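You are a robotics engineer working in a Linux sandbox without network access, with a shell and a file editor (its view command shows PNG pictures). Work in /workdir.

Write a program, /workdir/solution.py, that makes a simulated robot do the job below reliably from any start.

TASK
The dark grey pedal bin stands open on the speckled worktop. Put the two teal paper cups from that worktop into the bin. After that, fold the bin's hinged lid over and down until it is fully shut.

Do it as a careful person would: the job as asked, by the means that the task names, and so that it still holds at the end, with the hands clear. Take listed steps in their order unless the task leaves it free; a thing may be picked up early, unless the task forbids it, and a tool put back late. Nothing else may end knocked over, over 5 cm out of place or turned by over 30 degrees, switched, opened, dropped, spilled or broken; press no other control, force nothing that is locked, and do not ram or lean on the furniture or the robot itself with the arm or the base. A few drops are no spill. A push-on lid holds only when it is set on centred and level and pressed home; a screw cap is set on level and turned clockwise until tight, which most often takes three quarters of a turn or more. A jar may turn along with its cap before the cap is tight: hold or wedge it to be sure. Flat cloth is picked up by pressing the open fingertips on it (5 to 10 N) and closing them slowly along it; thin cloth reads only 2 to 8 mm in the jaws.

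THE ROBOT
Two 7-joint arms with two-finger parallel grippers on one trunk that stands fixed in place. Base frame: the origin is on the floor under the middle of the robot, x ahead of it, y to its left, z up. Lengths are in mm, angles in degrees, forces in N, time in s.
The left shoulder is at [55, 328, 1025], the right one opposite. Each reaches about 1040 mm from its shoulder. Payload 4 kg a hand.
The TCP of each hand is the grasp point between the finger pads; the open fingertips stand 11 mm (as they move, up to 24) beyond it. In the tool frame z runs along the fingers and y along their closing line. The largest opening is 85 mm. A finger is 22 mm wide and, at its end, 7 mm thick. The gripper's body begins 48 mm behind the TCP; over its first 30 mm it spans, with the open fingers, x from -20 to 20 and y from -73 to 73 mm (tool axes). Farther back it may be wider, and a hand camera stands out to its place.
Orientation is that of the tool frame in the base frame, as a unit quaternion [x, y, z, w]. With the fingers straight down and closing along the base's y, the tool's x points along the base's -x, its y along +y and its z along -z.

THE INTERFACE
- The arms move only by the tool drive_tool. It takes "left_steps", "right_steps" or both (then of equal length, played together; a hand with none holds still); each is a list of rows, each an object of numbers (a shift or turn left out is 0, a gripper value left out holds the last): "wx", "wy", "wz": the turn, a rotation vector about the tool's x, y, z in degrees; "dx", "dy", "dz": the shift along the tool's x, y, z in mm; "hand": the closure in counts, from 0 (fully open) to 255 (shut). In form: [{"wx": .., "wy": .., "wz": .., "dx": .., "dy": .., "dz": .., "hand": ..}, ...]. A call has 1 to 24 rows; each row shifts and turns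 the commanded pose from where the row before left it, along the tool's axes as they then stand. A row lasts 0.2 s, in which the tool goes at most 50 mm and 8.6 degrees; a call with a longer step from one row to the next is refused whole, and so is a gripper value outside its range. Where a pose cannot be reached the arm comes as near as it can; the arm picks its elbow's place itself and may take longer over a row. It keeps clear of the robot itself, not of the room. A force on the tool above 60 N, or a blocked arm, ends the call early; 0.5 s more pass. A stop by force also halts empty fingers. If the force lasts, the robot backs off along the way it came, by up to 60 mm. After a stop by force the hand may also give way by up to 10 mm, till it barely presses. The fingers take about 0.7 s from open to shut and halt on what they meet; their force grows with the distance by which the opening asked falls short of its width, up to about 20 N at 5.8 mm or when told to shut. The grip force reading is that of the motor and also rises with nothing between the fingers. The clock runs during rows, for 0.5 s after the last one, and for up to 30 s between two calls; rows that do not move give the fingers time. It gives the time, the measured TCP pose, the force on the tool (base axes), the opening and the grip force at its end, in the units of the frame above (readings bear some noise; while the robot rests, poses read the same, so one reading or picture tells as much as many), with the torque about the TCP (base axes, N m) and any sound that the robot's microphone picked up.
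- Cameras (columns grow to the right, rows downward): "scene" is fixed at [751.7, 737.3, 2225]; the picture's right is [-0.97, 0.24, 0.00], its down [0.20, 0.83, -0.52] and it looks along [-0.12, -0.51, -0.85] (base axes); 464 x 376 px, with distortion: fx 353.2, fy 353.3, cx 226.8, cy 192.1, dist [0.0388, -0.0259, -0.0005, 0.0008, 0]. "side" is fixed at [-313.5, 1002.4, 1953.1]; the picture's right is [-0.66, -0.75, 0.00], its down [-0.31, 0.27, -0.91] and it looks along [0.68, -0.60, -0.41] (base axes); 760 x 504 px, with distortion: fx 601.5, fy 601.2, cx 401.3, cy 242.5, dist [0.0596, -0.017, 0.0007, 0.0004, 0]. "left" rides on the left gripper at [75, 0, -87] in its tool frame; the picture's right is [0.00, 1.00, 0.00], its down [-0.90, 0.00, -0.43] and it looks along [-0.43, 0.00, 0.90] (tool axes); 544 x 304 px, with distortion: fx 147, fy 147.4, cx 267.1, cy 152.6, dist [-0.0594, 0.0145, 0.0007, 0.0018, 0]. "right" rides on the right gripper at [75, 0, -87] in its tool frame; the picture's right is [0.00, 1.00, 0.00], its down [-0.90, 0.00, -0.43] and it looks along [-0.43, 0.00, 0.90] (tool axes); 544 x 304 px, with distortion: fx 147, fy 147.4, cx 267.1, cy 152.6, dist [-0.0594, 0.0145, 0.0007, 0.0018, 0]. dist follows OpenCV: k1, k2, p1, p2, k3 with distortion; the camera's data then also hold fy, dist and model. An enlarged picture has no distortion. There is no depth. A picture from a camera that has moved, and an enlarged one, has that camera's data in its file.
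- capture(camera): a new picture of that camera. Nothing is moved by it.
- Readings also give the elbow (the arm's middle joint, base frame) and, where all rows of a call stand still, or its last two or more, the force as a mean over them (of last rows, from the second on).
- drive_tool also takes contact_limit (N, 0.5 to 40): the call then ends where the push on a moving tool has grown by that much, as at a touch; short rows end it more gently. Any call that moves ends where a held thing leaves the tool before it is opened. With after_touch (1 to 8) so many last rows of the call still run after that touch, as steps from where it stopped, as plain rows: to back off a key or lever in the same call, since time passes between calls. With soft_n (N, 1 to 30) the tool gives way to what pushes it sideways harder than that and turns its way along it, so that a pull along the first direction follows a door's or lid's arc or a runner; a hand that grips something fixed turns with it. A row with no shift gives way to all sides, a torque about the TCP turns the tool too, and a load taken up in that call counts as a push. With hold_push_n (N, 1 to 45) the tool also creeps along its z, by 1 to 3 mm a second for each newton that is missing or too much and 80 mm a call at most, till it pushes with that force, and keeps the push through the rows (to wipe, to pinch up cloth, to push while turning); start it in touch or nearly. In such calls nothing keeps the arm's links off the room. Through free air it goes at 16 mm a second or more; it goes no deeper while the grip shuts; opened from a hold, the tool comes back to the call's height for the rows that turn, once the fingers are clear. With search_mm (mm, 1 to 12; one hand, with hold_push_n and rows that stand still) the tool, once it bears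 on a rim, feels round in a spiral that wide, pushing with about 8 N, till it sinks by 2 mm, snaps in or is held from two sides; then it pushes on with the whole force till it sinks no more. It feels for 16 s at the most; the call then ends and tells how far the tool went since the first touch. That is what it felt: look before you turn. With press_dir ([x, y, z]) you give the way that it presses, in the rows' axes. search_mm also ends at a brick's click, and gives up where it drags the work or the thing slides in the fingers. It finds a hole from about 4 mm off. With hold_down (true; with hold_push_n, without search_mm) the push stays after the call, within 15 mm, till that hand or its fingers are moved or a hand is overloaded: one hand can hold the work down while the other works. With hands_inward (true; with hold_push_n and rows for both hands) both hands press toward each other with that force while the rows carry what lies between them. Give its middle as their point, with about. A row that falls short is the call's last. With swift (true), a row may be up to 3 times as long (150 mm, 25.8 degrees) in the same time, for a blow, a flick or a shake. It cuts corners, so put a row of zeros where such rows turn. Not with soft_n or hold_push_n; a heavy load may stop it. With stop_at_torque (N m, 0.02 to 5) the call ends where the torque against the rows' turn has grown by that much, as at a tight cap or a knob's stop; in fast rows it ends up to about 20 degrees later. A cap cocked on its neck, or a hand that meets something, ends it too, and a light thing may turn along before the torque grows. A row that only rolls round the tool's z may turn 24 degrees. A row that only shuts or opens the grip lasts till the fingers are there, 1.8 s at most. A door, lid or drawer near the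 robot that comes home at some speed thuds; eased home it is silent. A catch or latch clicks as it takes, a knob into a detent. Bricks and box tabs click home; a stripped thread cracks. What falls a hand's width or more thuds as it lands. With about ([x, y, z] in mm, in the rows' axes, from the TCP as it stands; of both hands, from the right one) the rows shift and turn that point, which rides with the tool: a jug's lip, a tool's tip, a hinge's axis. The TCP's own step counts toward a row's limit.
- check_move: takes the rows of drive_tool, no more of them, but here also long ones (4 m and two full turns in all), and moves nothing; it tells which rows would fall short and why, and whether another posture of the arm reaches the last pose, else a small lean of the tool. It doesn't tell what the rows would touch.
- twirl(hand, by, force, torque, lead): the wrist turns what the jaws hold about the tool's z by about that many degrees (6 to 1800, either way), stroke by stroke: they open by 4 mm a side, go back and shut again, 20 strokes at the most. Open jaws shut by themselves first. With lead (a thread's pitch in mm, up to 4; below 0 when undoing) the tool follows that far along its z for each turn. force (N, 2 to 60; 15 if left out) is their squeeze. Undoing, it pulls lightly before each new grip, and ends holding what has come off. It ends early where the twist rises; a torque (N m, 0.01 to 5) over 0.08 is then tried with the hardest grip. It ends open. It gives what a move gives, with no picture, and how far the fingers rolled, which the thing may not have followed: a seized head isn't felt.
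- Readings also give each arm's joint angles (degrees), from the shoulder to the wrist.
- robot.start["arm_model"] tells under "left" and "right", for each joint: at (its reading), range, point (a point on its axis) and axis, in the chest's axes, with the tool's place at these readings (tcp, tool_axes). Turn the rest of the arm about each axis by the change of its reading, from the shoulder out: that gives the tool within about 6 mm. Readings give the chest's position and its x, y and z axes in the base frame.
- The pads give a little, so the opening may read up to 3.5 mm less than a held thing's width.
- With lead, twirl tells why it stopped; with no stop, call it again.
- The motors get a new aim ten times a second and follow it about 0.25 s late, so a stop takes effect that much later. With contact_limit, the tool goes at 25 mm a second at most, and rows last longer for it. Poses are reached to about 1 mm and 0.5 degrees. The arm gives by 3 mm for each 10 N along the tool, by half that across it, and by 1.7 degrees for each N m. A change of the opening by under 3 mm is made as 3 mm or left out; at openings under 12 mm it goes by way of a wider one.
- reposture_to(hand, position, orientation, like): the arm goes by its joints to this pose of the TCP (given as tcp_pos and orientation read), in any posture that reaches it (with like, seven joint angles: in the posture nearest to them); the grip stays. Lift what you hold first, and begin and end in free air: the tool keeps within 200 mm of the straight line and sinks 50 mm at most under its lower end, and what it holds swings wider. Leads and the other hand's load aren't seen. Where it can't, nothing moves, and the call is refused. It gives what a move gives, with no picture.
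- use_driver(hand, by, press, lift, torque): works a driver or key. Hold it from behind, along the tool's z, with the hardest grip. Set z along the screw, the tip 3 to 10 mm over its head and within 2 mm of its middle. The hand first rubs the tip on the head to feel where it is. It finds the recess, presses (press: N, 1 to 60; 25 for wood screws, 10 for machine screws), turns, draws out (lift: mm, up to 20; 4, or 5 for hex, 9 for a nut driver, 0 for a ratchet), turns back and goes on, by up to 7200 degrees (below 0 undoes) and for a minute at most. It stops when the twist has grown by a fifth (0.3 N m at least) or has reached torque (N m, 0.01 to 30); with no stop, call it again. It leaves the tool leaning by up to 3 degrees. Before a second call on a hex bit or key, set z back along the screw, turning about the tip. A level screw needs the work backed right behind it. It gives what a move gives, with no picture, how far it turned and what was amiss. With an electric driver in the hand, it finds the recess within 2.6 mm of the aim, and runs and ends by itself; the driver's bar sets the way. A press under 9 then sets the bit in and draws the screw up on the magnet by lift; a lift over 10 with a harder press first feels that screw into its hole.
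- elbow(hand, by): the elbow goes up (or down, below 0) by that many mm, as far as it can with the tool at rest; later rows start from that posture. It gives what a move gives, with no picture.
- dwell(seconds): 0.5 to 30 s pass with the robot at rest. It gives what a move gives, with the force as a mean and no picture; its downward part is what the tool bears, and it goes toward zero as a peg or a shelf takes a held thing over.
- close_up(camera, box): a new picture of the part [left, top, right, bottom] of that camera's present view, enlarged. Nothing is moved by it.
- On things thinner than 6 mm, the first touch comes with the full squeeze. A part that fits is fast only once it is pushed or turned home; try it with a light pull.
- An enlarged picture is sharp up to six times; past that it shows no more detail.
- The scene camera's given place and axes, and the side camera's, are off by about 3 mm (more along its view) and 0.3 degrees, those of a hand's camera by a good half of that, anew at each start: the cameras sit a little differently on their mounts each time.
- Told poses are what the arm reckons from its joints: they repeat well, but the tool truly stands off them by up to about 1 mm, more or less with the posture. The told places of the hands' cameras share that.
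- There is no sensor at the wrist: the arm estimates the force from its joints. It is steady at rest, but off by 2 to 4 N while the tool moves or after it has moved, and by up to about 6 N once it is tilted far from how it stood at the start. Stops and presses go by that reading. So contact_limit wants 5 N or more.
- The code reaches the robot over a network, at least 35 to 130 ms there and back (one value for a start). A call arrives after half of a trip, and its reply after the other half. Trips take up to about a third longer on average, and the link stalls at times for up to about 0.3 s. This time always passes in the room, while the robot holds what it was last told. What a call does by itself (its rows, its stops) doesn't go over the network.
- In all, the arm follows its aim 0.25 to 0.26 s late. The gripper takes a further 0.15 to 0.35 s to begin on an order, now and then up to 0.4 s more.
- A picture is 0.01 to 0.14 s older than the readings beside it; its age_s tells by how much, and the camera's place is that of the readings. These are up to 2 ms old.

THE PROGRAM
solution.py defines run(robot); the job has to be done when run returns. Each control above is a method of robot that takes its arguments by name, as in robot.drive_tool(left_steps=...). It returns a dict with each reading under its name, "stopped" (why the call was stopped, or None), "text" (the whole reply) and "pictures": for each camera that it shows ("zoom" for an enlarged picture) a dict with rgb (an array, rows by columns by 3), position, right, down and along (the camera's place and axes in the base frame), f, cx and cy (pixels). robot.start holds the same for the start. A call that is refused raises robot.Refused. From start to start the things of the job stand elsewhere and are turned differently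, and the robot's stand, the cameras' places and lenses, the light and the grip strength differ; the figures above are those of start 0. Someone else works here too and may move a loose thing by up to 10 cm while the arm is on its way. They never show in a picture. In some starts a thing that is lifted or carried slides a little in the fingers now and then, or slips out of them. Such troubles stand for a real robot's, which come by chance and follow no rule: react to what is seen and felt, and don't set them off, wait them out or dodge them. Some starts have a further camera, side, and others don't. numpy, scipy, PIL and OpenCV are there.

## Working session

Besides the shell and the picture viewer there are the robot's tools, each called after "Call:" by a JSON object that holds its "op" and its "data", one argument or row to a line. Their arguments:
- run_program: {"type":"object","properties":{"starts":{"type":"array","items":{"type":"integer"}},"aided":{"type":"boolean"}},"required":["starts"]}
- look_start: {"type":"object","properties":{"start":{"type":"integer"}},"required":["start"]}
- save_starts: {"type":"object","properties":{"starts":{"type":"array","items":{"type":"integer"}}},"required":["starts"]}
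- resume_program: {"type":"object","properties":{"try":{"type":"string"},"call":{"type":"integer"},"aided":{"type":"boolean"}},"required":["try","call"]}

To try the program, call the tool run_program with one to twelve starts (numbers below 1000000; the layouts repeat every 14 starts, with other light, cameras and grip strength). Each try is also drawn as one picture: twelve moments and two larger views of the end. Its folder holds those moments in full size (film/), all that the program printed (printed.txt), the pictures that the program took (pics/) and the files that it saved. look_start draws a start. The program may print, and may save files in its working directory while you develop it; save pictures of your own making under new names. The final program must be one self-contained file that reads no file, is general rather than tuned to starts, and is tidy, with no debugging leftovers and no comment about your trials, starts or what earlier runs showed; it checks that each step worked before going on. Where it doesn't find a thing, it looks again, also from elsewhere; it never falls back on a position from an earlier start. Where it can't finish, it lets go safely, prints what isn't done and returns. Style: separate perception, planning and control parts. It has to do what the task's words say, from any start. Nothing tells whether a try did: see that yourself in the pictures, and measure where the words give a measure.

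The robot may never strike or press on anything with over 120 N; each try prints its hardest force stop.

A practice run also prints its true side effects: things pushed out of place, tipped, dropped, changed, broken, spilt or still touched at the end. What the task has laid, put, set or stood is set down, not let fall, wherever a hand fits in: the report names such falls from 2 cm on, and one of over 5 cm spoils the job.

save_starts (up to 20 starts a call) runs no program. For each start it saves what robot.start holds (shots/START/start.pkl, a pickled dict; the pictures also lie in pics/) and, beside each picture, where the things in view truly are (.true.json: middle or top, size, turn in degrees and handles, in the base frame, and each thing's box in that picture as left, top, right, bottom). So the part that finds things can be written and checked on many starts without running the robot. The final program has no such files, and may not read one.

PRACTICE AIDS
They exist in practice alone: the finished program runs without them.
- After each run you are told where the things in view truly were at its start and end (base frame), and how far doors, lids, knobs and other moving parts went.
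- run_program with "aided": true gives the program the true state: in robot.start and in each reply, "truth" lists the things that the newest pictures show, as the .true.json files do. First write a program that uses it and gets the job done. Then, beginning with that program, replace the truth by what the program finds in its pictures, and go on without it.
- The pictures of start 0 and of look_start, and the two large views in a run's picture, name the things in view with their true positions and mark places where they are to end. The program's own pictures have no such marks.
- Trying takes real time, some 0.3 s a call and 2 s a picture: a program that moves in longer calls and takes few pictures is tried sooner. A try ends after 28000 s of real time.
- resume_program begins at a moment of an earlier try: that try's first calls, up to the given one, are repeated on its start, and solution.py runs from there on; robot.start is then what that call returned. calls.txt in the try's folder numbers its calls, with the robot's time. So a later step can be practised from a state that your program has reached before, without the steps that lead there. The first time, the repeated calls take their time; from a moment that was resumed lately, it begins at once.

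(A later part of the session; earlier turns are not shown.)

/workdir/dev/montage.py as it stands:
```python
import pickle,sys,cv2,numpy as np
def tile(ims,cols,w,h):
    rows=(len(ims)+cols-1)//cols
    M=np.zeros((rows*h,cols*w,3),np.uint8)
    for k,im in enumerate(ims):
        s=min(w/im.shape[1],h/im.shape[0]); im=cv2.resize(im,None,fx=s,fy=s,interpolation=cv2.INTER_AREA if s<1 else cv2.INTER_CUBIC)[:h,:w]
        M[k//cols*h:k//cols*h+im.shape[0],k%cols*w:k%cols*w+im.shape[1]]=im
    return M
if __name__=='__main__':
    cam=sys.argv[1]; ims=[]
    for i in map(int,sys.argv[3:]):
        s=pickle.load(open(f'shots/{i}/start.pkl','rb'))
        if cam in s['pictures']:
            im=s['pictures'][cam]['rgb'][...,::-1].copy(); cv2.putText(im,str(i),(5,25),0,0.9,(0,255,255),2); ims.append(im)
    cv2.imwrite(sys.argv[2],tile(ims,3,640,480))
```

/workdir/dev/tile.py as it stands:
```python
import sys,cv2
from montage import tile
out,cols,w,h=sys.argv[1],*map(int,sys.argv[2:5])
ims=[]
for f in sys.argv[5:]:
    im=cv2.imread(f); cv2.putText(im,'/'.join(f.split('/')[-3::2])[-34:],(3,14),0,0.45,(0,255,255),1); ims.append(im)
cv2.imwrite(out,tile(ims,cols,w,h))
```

Call:
{"op": "run_program", "data": {
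  "starts": [14,16,17,19,20,21,22,23,24,25,26,27],
  "aided": true
}}

```text
start 14: the program ran to its end; ended at 24 s after 19 calls; force stops 0; side effects: none; picture: runs/012_start14/film.png
truly, at the start (base frame, mm): spare paper cup middle [593.0, 364.0, 949.0], turned 87.0 degrees; pedal bin middle [685.0, 99.0, 1082.0], turned -19.0 degrees; spare paper cup middle [831.0, 493.0, 949.0], turned 9.0 degrees; pedal bin lid middle [734.0, 239.0, 1384.0], turned to 94.0 degrees (shut 0.0, open 94.0); pedal middle [636.0, -43.0, 949.0], turned to -0.0 degrees (shut 0.0, open 6.0)
truly, at the end (base frame, mm): spare paper cup middle [593.0, 364.0, 949.0], turned 87.0 degrees; pedal bin middle [685.0, 99.0, 1082.0], turned -19.0 degrees; spare paper cup middle [831.0, 493.0, 949.0], turned 9.0 degrees; pedal bin lid middle [734.0, 239.0, 1384.0], turned to 94.0 degrees (shut 0.0, open 94.0)
truly, parts that move: pedal bin lid turns from 0 (shut) to 94 (open) degrees: 94 at the start, 94 to 94 on the way, 94 at the end; pedal turns from 0 (shut) to 6 (open) degrees: -0 at the start, -0 to -0 on the way, -0 at the end

start 16: the program ran to its end; ended at 23 s after 18 calls; force stops 0; side effects: none; picture: runs/012_start16/film.png
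truly, at the start (base frame, mm): spare paper cup middle [599.0, 459.0, 949.0], turned 108.0 degrees; pedal bin middle [630.0, -126.0, 1082.0], turned 0.0 degrees; spare paper cup middle [945.0, 206.0, 949.0], turned -52.0 degrees; pedal bin lid middle [631.0, 22.0, 1384.0], turned to 94.0 degrees (shut 0.0, open 94.0); pedal middle [629.0, -276.0, 949.0], turned to -0.0 degrees (shut 0.0, open 6.0)
truly, at the end (base frame, mm): spare paper cup middle [599.0, 459.0, 949.0], turned 108.0 degrees; pedal bin middle [630.0, -126.0, 1082.0], turned 0.0 degrees; spare paper cup middle [945.0, 206.0, 949.0], turned -52.0 degrees; pedal bin lid middle [631.0, 22.0, 1384.0], turned to 94.0 degrees (shut 0.0, open 94.0)
truly, parts that move: pedal bin lid turns from 0 (shut) to 94 (open) degrees: 94 at the start, 94 to 94 on the way, 94 at the end; pedal turns from 0 (shut) to 6 (open) degrees: -0 at the start, -0 to -0 on the way, -0 at the end; top right studio unit drawer slides from 0 (shut) to 475 (open) mm: 0 at the start, 0 to 0 on the way, 0 at the end

start 17: the program ran to its end; ended at 25 s after 18 calls; force stops 0; side effects: none; picture: runs/012_start17/film.png
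truly, at the start (base frame, mm): spare paper cup middle [685.0, 165.0, 949.0], turned -28.0 degrees; pedal bin middle [638.0, -127.0, 1082.0], turned 0.0 degrees; spare paper cup middle [871.0, 369.0, 949.0], turned 90.0 degrees; pedal bin lid middle [637.0, 21.0, 1384.0], turned to 94.0 degrees (shut 0.0, open 94.0); pedal middle [639.0, -277.0, 949.0], turned to -0.0 degrees (shut 0.0, open 6.0)
truly, at the end (base frame, mm): spare paper cup middle [685.0, 165.0, 949.0], turned -28.0 degrees; pedal bin middle [638.0, -127.0, 1082.0], turned 0.0 degrees; spare paper cup middle [871.0, 369.0, 949.0], turned 90.0 degrees; pedal bin lid middle [637.0, 21.0, 1384.0], turned to 94.0 degrees (shut 0.0, open 94.0)
truly, parts that move: pedal bin lid turns from 0 (shut) to 94 (open) degrees: 94 at the start, 94 to 94 on the way, 94 at the end; pedal turns from 0 (shut) to 6 (open) degrees: -0 at the start, -0 to -0 on the way, -0 at the end

start 19: the program ran to its end; ended at 25 s after 19 calls; force stops 0; side effects: none; picture: runs/012_start19/film.png
truly, at the start (base frame, mm): spare paper cup middle [744.0, 175.0, 949.0], turned -72.0 degrees; pedal bin middle [703.0, -215.0, 1082.0], turned -172.0 degrees; spare paper cup middle [848.0, -11.0, 949.0], turned 44.0 degrees; pedal bin lid middle [724.0, -361.0, 1384.0], turned to 94.0 degrees (shut 0.0, open 94.0); pedal middle [682.0, -66.0, 949.0], turned to -0.0 degrees (shut 0.0, open 6.0)
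truly, at the end (base frame, mm): spare paper cup middle [744.0, 175.0, 949.0], turned -72.0 degrees; pedal bin middle [703.0, -215.0, 1082.0], turned -172.0 degrees; spare paper cup middle [848.0, -11.0, 949.0], turned 44.0 degrees; pedal bin lid middle [724.0, -361.0, 1384.0], turned to 94.0 degrees (shut 0.0, open 94.0)
truly, parts that move: pedal bin lid turns from 0 (shut) to 94 (open) degrees: 94 at the start, 94 to 94 on the way, 94 at the end; pedal turns from 0 (shut) to 6 (open) degrees: -0 at the start, -0 to -0 on the way, -0 at the end

start 20: the program ran to its end; ended at 25 s after 18 calls; force stops 0; side effects: none; picture: runs/012_start20/film.png
truly, at the start (base frame, mm): spare paper cup middle [711.0, -107.0, 949.0], turned -144.0 degrees; pedal bin middle [624.0, -573.0, 1082.0], turned -38.0 degrees; spare paper cup middle [760.0, -286.0, 949.0], turned 79.0 degrees; pedal bin lid middle [715.0, -456.0, 1384.0], turned to 94.0 degrees (shut 0.0, open 94.0); pedal middle [531.0, -691.0, 949.0], turned to -0.0 degrees (shut 0.0, open 6.0)
truly, at the end (base frame, mm): spare paper cup middle [711.0, -107.0, 949.0], turned -144.0 degrees; pedal bin middle [624.0, -573.0, 1082.0], turned -38.0 degrees; spare paper cup middle [760.0, -286.0, 949.0], turned 79.0 degrees; pedal bin lid middle [715.0, -456.0, 1384.0], turned to 94.0 degrees (shut 0.0, open 94.0)
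truly, parts that move: pedal bin lid turns from 0 (shut) to 94 (open) degrees: 94 at the start, 94 to 94 on the way, 94 at the end; pedal turns from 0 (shut) to 6 (open) degrees: -0 at the start, -0 to -0 on the way, -0 at the end

start 21: the program ran to its end; ended at 25 s after 19 calls; force stops 0; side effects: none; picture: runs/012_start21/film.png
truly, at the start (base frame, mm): spare paper cup middle [665.0, 331.0, 949.0], turned -64.0 degrees; pedal bin middle [643.0, -186.0, 1082.0], turned 5.0 degrees; spare paper cup middle [936.0, 306.0, 949.0], turned 71.0 degrees; pedal bin lid middle [631.0, -39.0, 1384.0], turned to 94.0 degrees (shut 0.0, open 94.0); pedal middle [655.0, -335.0, 949.0], turned to -0.0 degrees (shut 0.0, open 6.0)
truly, at the end (base frame, mm): spare paper cup middle [665.0, 331.0, 949.0], turned -64.0 degrees; pedal bin middle [643.0, -186.0, 1082.0], turned 5.0 degrees; spare paper cup middle [936.0, 306.0, 949.0], turned 71.0 degrees; pedal bin lid middle [631.0, -39.0, 1384.0], turned to 94.0 degrees (shut 0.0, open 94.0)
truly, parts that move: pedal bin lid turns from 0 (shut) to 94 (open) degrees: 94 at the start, 94 to 94 on the way, 94 at the end; pedal turns from 0 (shut) to 6 (open) degrees: -0 at the start, -0 to -0 on the way, -0 at the end

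start 22: the program ran to its end; ended at 25 s after 19 calls; force stops 0; side effects: none; picture: runs/012_start22/film.png
truly, at the start (base frame, mm): spare paper cup middle [838.0, 302.0, 949.0], turned -82.0 degrees; pedal bin middle [671.0, -275.0, 1082.0], turned -168.0 degrees; spare paper cup middle [665.0, 345.0, 949.0], turned 158.0 degrees; pedal bin lid middle [702.0, -420.0, 1384.0], turned to 94.0 degrees (shut 0.0, open 94.0); pedal middle [640.0, -128.0, 949.0], turned to -0.0 degrees (shut 0.0, open 6.0)
truly, at the end (base frame, mm): spare paper cup middle [838.0, 302.0, 949.0], turned -82.0 degrees; pedal bin middle [671.0, -275.0, 1082.0], turned -168.0 degrees; spare paper cup middle [665.0, 345.0, 949.0], turned 158.0 degrees; pedal bin lid middle [702.0, -420.0, 1384.0], turned to 94.0 degrees (shut 0.0, open 94.0)
truly, parts that move: pedal bin lid turns from 0 (shut) to 94 (open) degrees: 94 at the start, 94 to 94 on the way, 94 at the end; pedal turns from 0 (shut) to 6 (open) degrees: -0 at the start, -0 to -0 on the way, -0 at the end

start 23: the program ran to its end; ended at 34 s after 29 calls; force stops 0; side effects: none; picture: runs/012_start23/film.png
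truly, at the start (base frame, mm): spare paper cup middle [649.0, 667.0, 949.0], turned -117.0 degrees; pedal bin middle [680.0, 130.0, 1082.0], turned -11.0 degrees; spare paper cup middle [653.0, 433.0, 949.0], turned 78.0 degrees; pedal bin lid middle [707.0, 275.0, 1384.0], turned to 94.0 degrees (shut 0.0, open 94.0)
truly, at the end (base frame, mm): spare paper cup middle [649.0, 667.0, 949.0], turned -117.0 degrees; pedal bin middle [680.0, 130.0, 1082.0], turned -11.0 degrees; spare paper cup middle [653.0, 433.0, 949.0], turned 78.0 degrees; pedal bin lid middle [707.0, 275.0, 1384.0], turned to 94.0 degrees (shut 0.0, open 94.0)
truly, parts that move: pedal bin lid turns from 0 (shut) to 94 (open) degrees: 94 at the start, 94 to 94 on the way, 94 at the end; pedal turns from 0 (shut) to 6 (open) degrees: -0 at the start, -0 to -0 on the way, -0 at the end
20 78.4 0.1
40 72.5 0.0
60 65.2 0.0
80 58.5 0.1
100 52.4 0.0
120 45.1 0.0
140 38.4 0.0
160 31.1 0.1
180 25.2 0.0
200 18.5 0.0
220 11.2 0.0
240 4.8 0.0

start 24: the program ran to its end; ended at 26 s after 19 calls; force stops 0; side effects: none; picture: runs/012_start24/film.png
truly, at the start (base frame, mm): spare paper cup middle [786.0, 239.0, 949.0], turned 68.0 degrees; pedal bin middle [683.0, -197.0, 1082.0], turned -147.0 degrees; spare paper cup middle [778.0, 73.0, 949.0], turned 48.0 degrees; pedal bin lid middle [764.0, -321.0, 1384.0], turned to 94.0 degrees (shut 0.0, open 94.0); pedal middle [601.0, -71.0, 949.0], turned to -0.0 degrees (shut 0.0, open 6.0)
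truly, at the end (base frame, mm): spare paper cup middle [786.0, 239.0, 949.0], turned 68.0 degrees; pedal bin middle [683.0, -197.0, 1082.0], turned -147.0 degrees; spare paper cup middle [778.0, 73.0, 949.0], turned 48.0 degrees; pedal bin lid middle [764.0, -321.0, 1384.0], turned to 94.0 degrees (shut 0.0, open 94.0)
truly, parts that move: pedal bin lid turns from 0 (shut) to 94 (open) degrees: 94 at the start, 94 to 94 on the way, 94 at the end; pedal turns from 0 (shut) to 6 (open) degrees: -0 at the start, -0 to -0 on the way, -0 at the end

start 25: the program ran to its end; ended at 24 s after 19 calls; force stops 0; side effects: none; picture: runs/012_start25/film.png
truly, at the start (base frame, mm): spare paper cup middle [845.0, 292.0, 949.0], turned -80.0 degrees; pedal bin middle [673.0, -117.0, 1082.0], turned 0.0 degrees; spare paper cup middle [817.0, 127.0, 949.0], turned -1.0 degrees; pedal bin lid middle [672.0, 31.0, 1384.0], turned to 94.0 degrees (shut 0.0, open 94.0); pedal middle [674.0, -267.0, 949.0], turned to -0.0 degrees (shut 0.0, open 6.0)
truly, at the end (base frame, mm): spare paper cup middle [845.0, 292.0, 949.0], turned -80.0 degrees; pedal bin middle [673.0, -117.0, 1082.0], turned 0.0 degrees; spare paper cup middle [817.0, 127.0, 949.0], turned -1.0 degrees; pedal bin lid middle [672.0, 31.0, 1384.0], turned to 94.0 degrees (shut 0.0, open 94.0)
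truly, parts that move: pedal bin lid turns from 0 (shut) to 94 (open) degrees: 94 at the start, 94 to 94 on the way, 94 at the end; pedal turns from 0 (shut) to 6 (open) degrees: -0 at the start, -0 to -0 on the way, -0 at the end

start 26: the program ran to its end; ended at 25 s after 19 calls; force stops 0; side effects: none; picture: runs/012_start26/film.png
truly, at the start (base frame, mm): spare paper cup middle [452.0, 155.0, 949.0], turned 89.0 degrees; pedal bin middle [604.0, -316.0, 1082.0], turned -91.0 degrees; spare paper cup middle [563.0, 59.0, 949.0], turned -117.0 degrees; pedal bin lid middle [752.0, -320.0, 1384.0], turned to 94.0 degrees (shut 0.0, open 94.0); pedal middle [454.0, -312.0, 949.0], turned to -0.0 degrees (shut 0.0, open 6.0)
truly, at the end (base frame, mm): spare paper cup middle [452.0, 155.0, 949.0], turned 89.0 degrees; pedal bin middle [604.0, -316.0, 1082.0], turned -91.0 degrees; spare paper cup middle [563.0, 59.0, 949.0], turned -117.0 degrees; pedal bin lid middle [752.0, -320.0, 1384.0], turned to 94.0 degrees (shut 0.0, open 94.0)
truly, parts that move: pedal bin lid turns from 0 (shut) to 94 (open) degrees: 94 at the start, 94 to 94 on the way, 94 at the end; pedal turns from 0 (shut) to 6 (open) degrees: -0 at the start, -0 to -0 on the way, -0 at the end; top right studio unit drawer slides from 0 (shut) to 475 (open) mm: 0 at the start, 0 to 0 on the way, 0 at the end

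start 27: the program ran to its end; ended at 24 s after 19 calls; force stops 0; side effects: none; picture: runs/012_start27/film.png
truly, at the start (base frame, mm): spare paper cup middle [535.0, -212.0, 949.0], turned 61.0 degrees; pedal bin middle [610.0, -542.0, 1082.0], turned 144.0 degrees; spare paper cup middle [828.0, -46.0, 949.0], turned 143.0 degrees; pedal bin lid middle [524.0, -662.0, 1384.0], turned to 94.0 degrees (shut 0.0, open 94.0); pedal middle [697.0, -420.0, 949.0], turned to -0.0 degrees (shut 0.0, open 6.0)
truly, at the end (base frame, mm): spare paper cup middle [535.0, -212.0, 949.0], turned 61.0 degrees; pedal bin middle [610.0, -542.0, 1082.0], turned 144.0 degrees; spare paper cup middle [828.0, -46.0, 949.0], turned 143.0 degrees; pedal bin lid middle [524.0, -662.0, 1384.0], turned to 94.0 degrees (shut 0.0, open 94.0)
truly, parts that move: pedal bin lid turns from 0 (shut) to 94 (open) degrees: 94 at the start, 94 to 94 on the way, 94 at the end; pedal turns from 0 (shut) to 6 (open) degrees: -0 at the start, -0 to -0 on the way, -0 at the end
```

```bash
cd /workdir && ls runs/012_start14/pics; python3 - <<'E'
import cv2,glob
for f in sorted(glob.glob('runs/012_start14/pics/*.png')): print(f,cv2.imread(f).shape)
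E
cat runs/012_start14/pics/003_zoom.json; python3 dev/tile.py dev/m.png 4 480 270 $(for d in runs/012_start{14,16,17,19,20,21,22,23,24,25,26,27} runs/008_start{1,4}; do echo $d/pics/002_left.png $d/pics/004_right.png; done)
```

```text
000_left.json
000_left.png
000_right.json
000_right.png
000_scene.json
000_scene.png
000_side.json
000_side.png
001_zoom.json
001_zoom.png
019_left.json
019_left.png
020_zoom.json
020_zoom.png
021_right.json
021_right.png
022_zoom.json
022_zoom.png
023_scene.json
023_scene.png
runs/012_start14/pics/000_left.png (304, 544, 3)
runs/012_start14/pics/000_right.png (304, 544, 3)
runs/012_start14/pics/000_scene.png (376, 464, 3)
runs/012_start14/pics/000_side.png (504, 760, 3)
runs/012_start14/pics/001_zoom.png (380, 464, 3)
runs/012_start14/pics/019_left.png (304, 544, 3)
runs/012_start14/pics/020_zoom.png (307, 544, 3)
runs/012_start14/pics/021_right.png (304, 544, 3)
runs/012_start14/pics/022_zoom.png (307, 544, 3)
runs/012_start14/pics/023_scene.png (376, 464, 3)cat: runs/012_start14/pics/003_zoom.json: No such file or directory
[ WARN:0@0.013] global loadsave.cpp:275 findDecoder imread_('runs/012_start14/pics/002_left.png'): can't open/read file: check file path/integrity
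[ WARN:0@0.013] global loadsave.cpp:275 findDecoder imread_('runs/012_start14/pics/004_right.png'): can't open/read file: check file path/integrity
[ WARN:0@0.013] global loadsave.cpp:275 findDecoder imread_('runs/012_start16/pics/002_left.png'): can't open/read file: check file path/integrity
[ WARN:0@0.013] global loadsave.cpp:275 findDecoder imread_('runs/012_start16/pics/004_right.png'): can't open/read file: check file path/integrity
[ WARN:0@0.013] global loadsave.cpp:275 findDecoder imread_('runs/012_start17/pics/002_left.png'): can't open/read file: check file path/integrity
[ WARN:0@0.013] global loadsave.cpp:275 findDecoder imread_('runs/012_start17/pics/004_right.png'): can't open/read file: check file path/integrity
[ WARN:0@0.013] global loadsave.cpp:275 findDecoder imread_('runs/012_start19/pics/002_left.png'): can't open/read file: check file path/integrity
[ WARN:0@0.013] global loadsave.cpp:275 findDecoder imread_('runs/012_start19/pics/004_right.png'): can't open/read file: check file path/integrity
[ WARN:0@0.013] global loadsave.cpp:275 findDecoder imread_('runs/012_start20/pics/002_left.png'): can't open/read file: check file path/integrity
[ WARN:0@0.013] global loadsave.cpp:275 findDecoder imread_('runs/012_start20/pics/004_right.png'): can't open/read file: check file path/integrity
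[ WARN:0@0.013] global loadsave.cpp:275 findDecoder imread_('runs/012_start21/pics/002_left.png'): can't open/read file: check file path/integrity
[ WARN:0@0.013] global loadsave.cpp:275 findDecoder imread_('runs/012_start21/pics/004_right.png'): can't open/read file: check file path/integrity
[ WARN:0@0.013] global loadsave.cpp:275 findDecoder imread_('runs/012_start22/pics/002_left.png'): can't open/read file: check file path/integrity
[ WARN:0@0.013] global loadsave.cpp:275 findDecoder imread_('runs/012_start22/pics/004_right.png'): can't open/read file: check file path/integrity
[ WARN:0@0.013] global loadsave.cpp:275 findDecoder imread_('runs/012_start23/pics/002_left.png'): can't open/read file: check file path/integrity
[ WARN:0@0.013] global loadsave.cpp:275 findDecoder imread_('runs/012_start23/pics/004_right.png'): can't open/read file: check file path/integrity
[ WARN:0@0.013] global loadsave.cpp:275 findDecoder imread_('runs/012_start24/pics/002_left.png'): can't open/read file: check file path/integrity
[ WARN:0@0.013] global loadsave.cpp:275 findDecoder imread_('runs/012_start24/pics/004_right.png'): can't open/read file: check file path/integrity
[ WARN:0@0.016] global loadsave.cpp:275 findDecoder imread_('runs/012_start25/pics/002_left.png'): can't open/read file: check file path/integrity
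[ WARN:0@0.016] global loadsave.cpp:275 findDecoder imread_('runs/012_start25/pics/004_right.png'): can't open/read file: check file path/integrity
[ WARN:0@0.016] global loadsave.cpp:275 findDecoder imread_('runs/012_start26/pics/002_left.png'): can't open/read file: check file path/integrity
[ WARN:0@0.016] global loadsave.cpp:275 findDecoder imread_('runs/012_start26/pics/004_right.png'): can't open/read file: check file path/integrity
[ WARN:0@0.016] global loadsave.cpp:275 findDecoder imread_('runs/012_start27/pics/002_left.png'): can't open/read file: check file path/integrity
[ WARN:0@0.016] global loadsave.cpp:275 findDecoder imread_('runs/012_start27/pics/004_right.png'): can't open/read file: check file path/integrity
[ WARN:0@0.016] global loadsave.cpp:275 findDecoder imread_('runs/008_start1/pics/002_left.png'): can't open/read file: check file path/integrity
[ WARN:0@0.016] global loadsave.cpp:275 findDecoder imread_('runs/008_start1/pics/004_right.png'): can't open/read file: check file path/integrity
[ WARN:0@0.016] global loadsave.cpp:275 findDecoder imread_('runs/008_start4/pics/002_left.png'): can't open/read file: check file path/integrity
[ WARN:0@0.016] global loadsave.cpp:275 findDecoder imread_('runs/008_start4/pics/004_right.png'): can't open/read file: check file path/integrity
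Traceback (most recent call last):
  File "/workdir/dev/tile.py", line 7, in <module>
    cv2.imwrite(out,tile(ims,cols,w,h))
                    ~~~~^^^^^^^^^^^^^^
  File "/workdir/dev/montage.py", line 6, in tile
    s=min(w/im.shape[1],h/im.shape[0]); im=cv2.resize(im,None,fx=s,fy=s,interpolation=cv2.INTER_AREA if s<1 else cv2.INTER_CUBIC)[:h,:w]
            ^^^^^^^^
AttributeError: 'NoneType' object has no attribute 'shape'
```

View /workdir/dev/m.png

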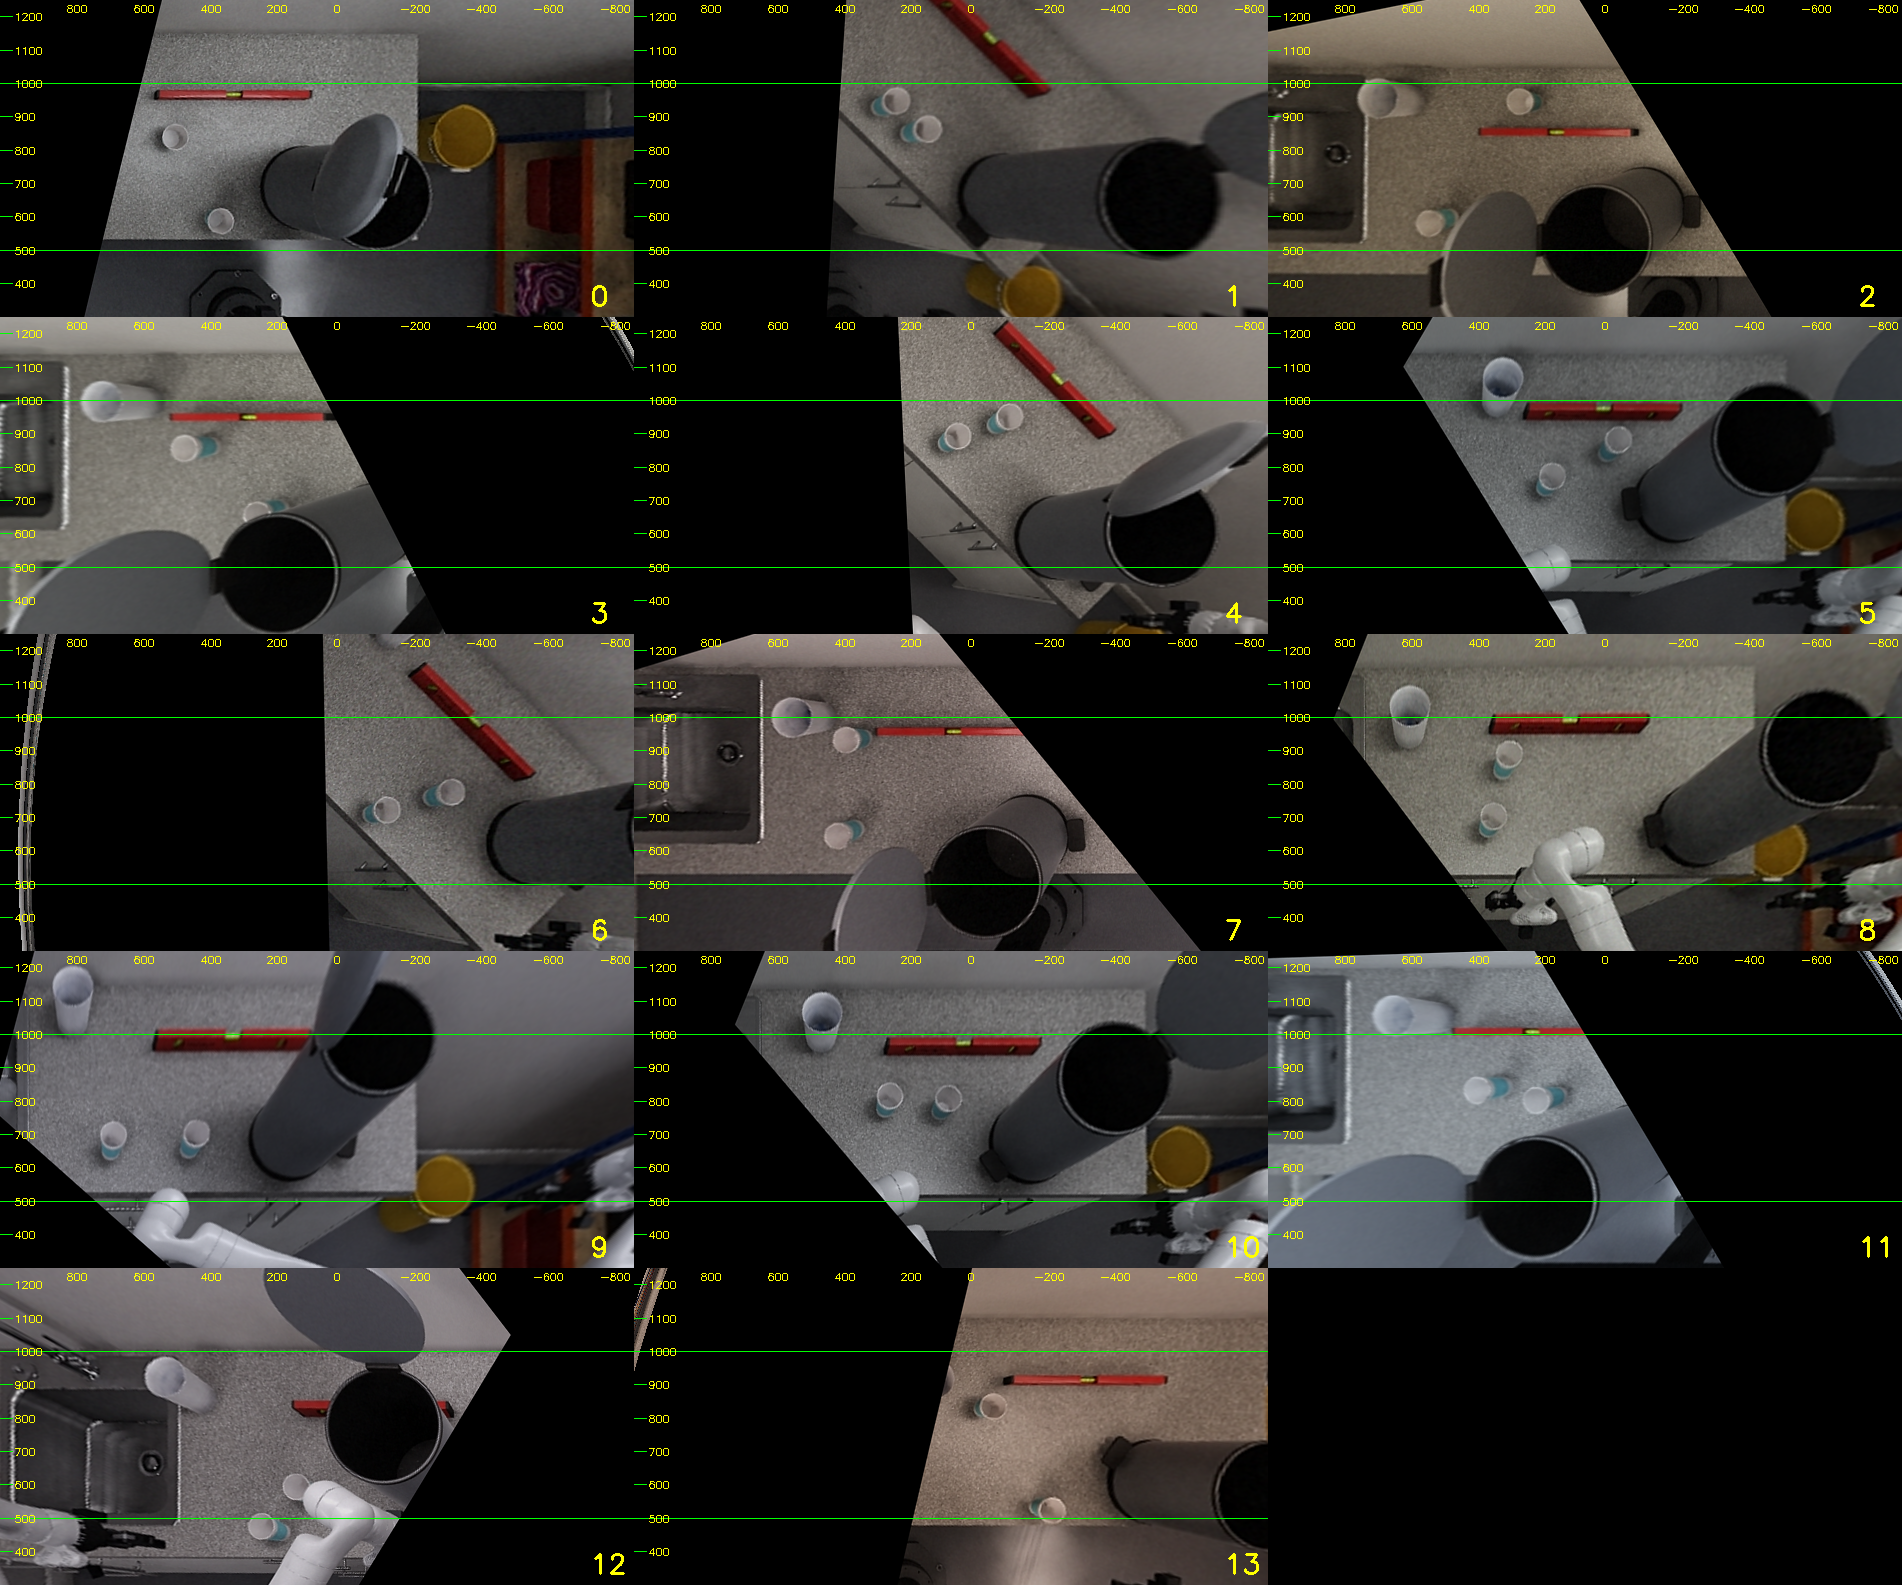

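```bash
cd /workdir && python3 dev/tile.py dev/m.png 4 480 270 $(for d in runs/012_start{14,16,17,19,20,21,22,23,24,25,26,27} runs/008_start{1,4}; do ls $d/pics/*_left.png | tail -1; ls $d/pics/*_right.png | tail -1; done) 2>&1 | tail -3
```

```text
(no output)
```

View /workdir/dev/m.png

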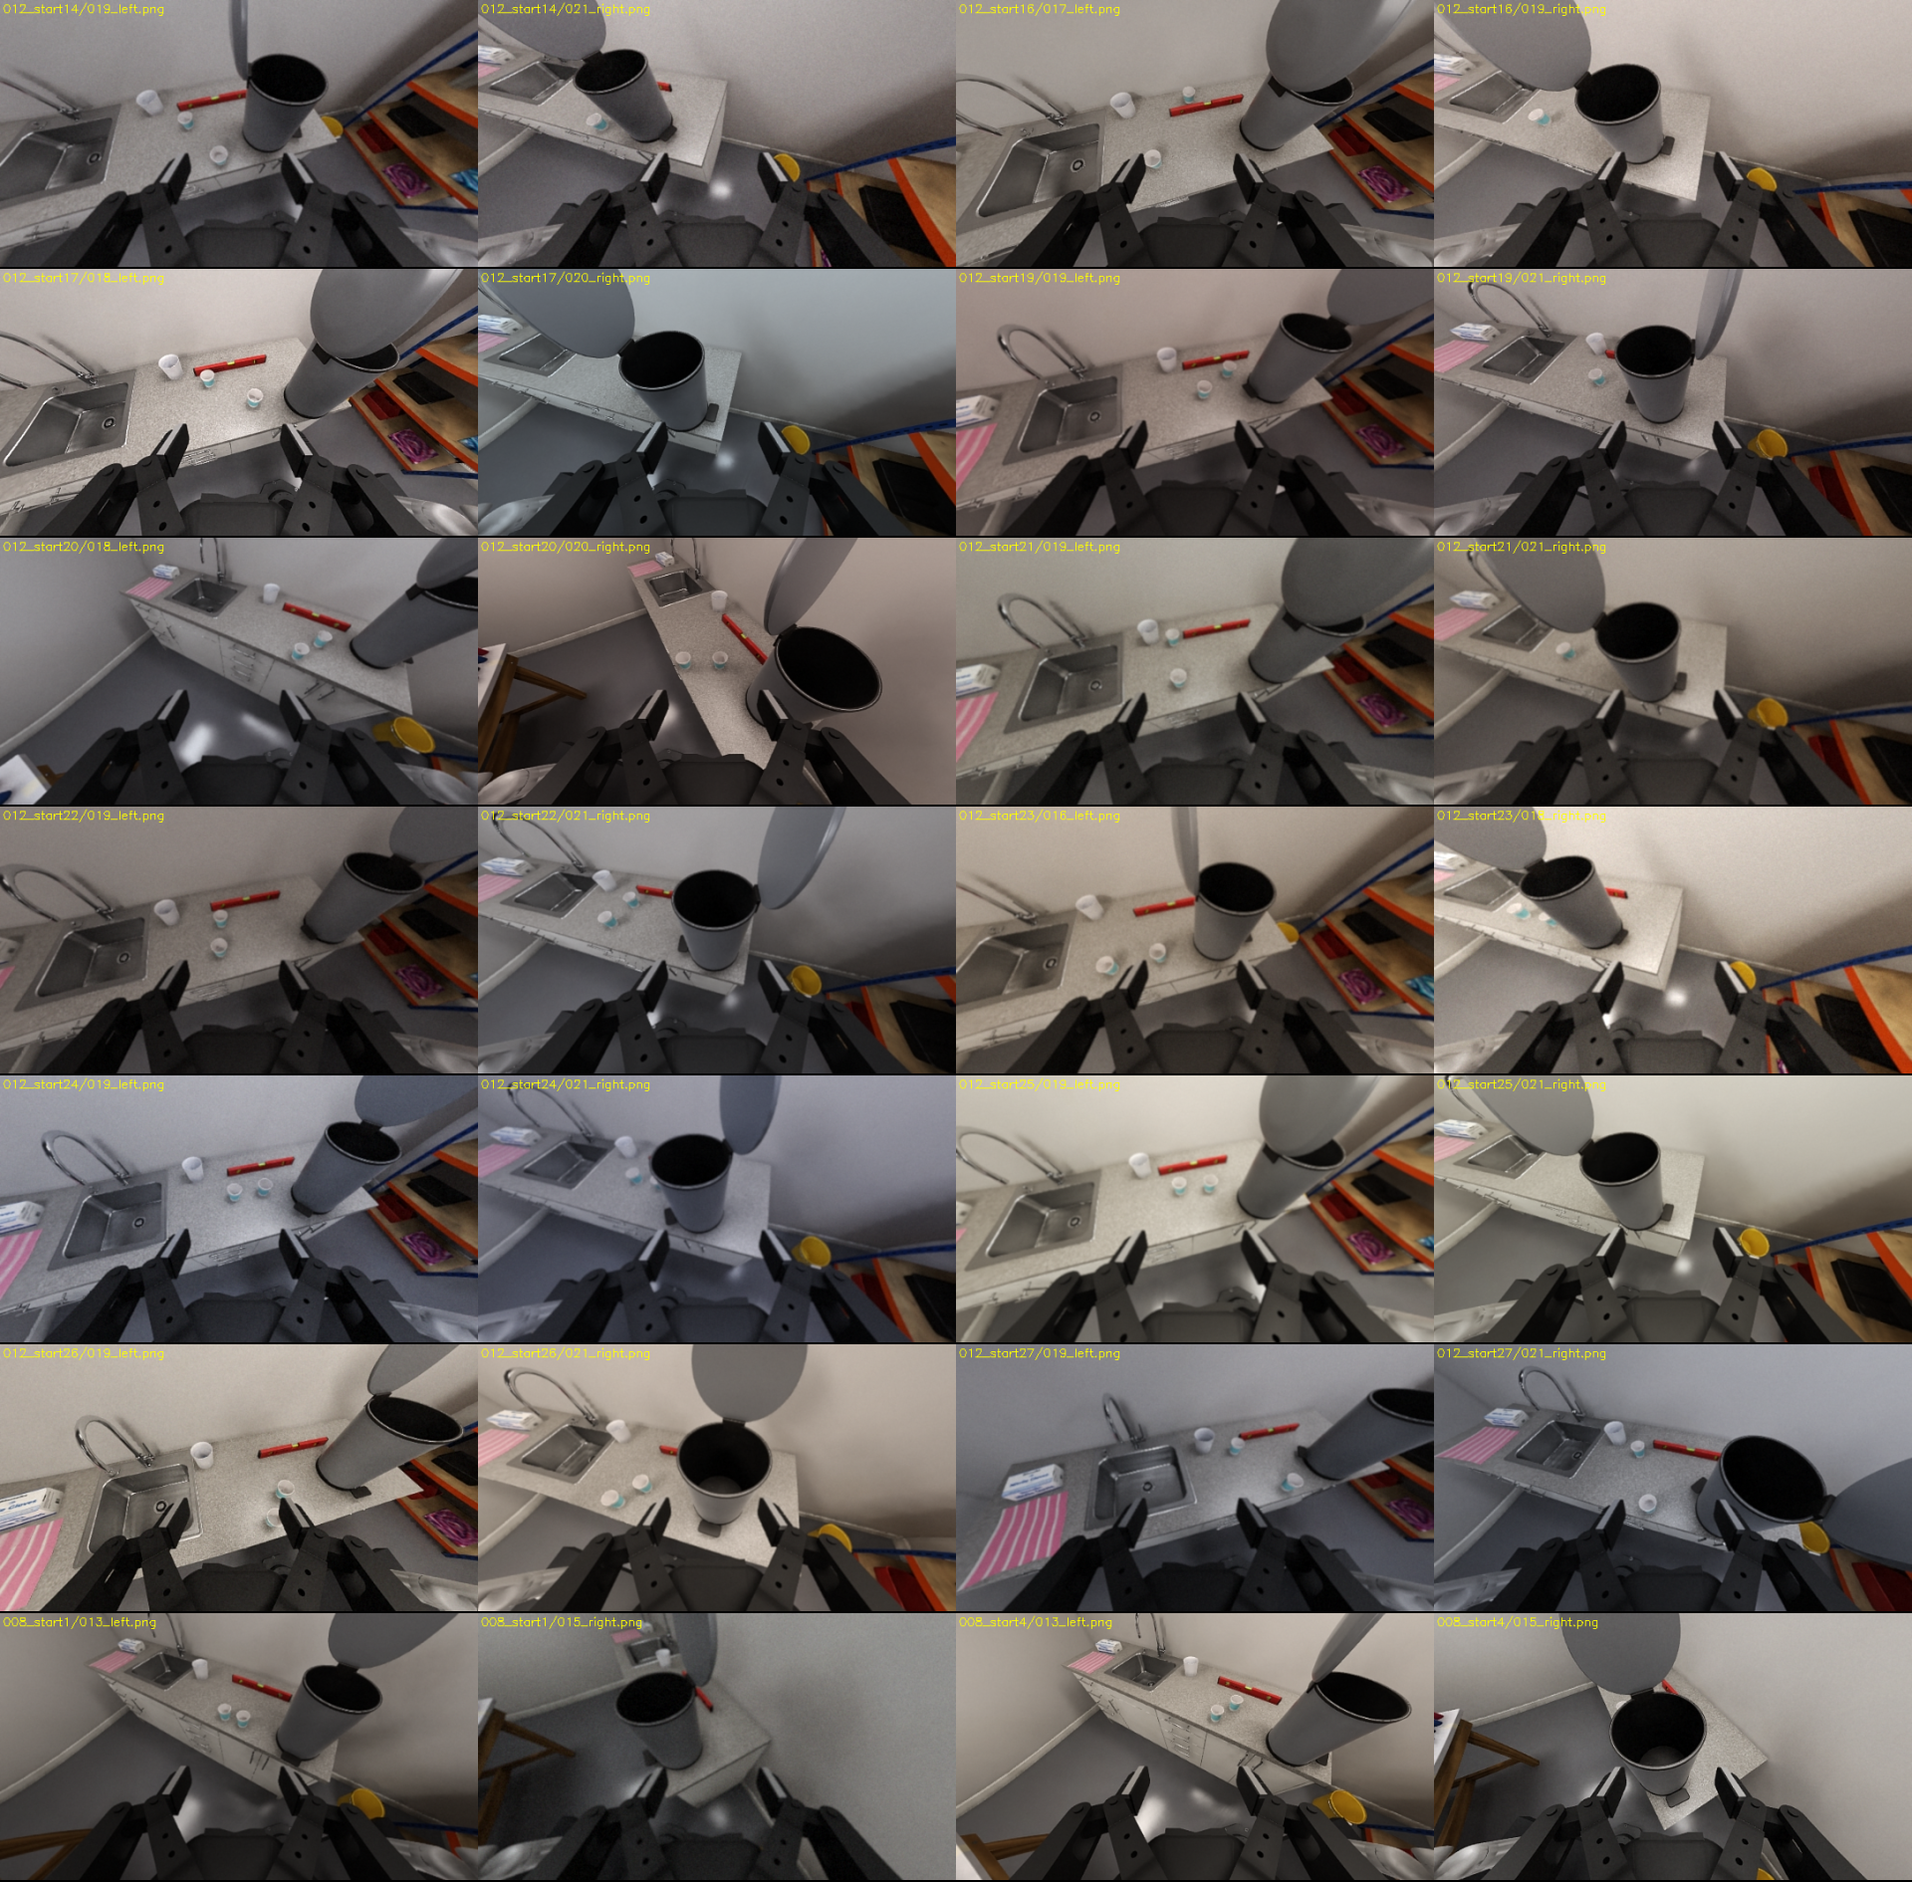

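```bash
cd /workdir && python3 dev/tile.py dev/m.png 3 640 362 $(for d in runs/012_start{14,19,21,27} runs/008_start1; do ls $d/pics/*_zoom.png; done) 2>&1 | tail -3; cat runs/012_start14/pics/020_zoom.json
```

```text
{"position": [382.6, 347.9, 1511.3], "right": [-0.2583, -0.9661, -0.0014], "down": [-0.8397, 0.2254, -0.4942], "along": [0.4778, -0.1265, -0.8694], "f": 231.7, "cx": 266.0, "cy": 225.8, "age_s": 0.035}
```

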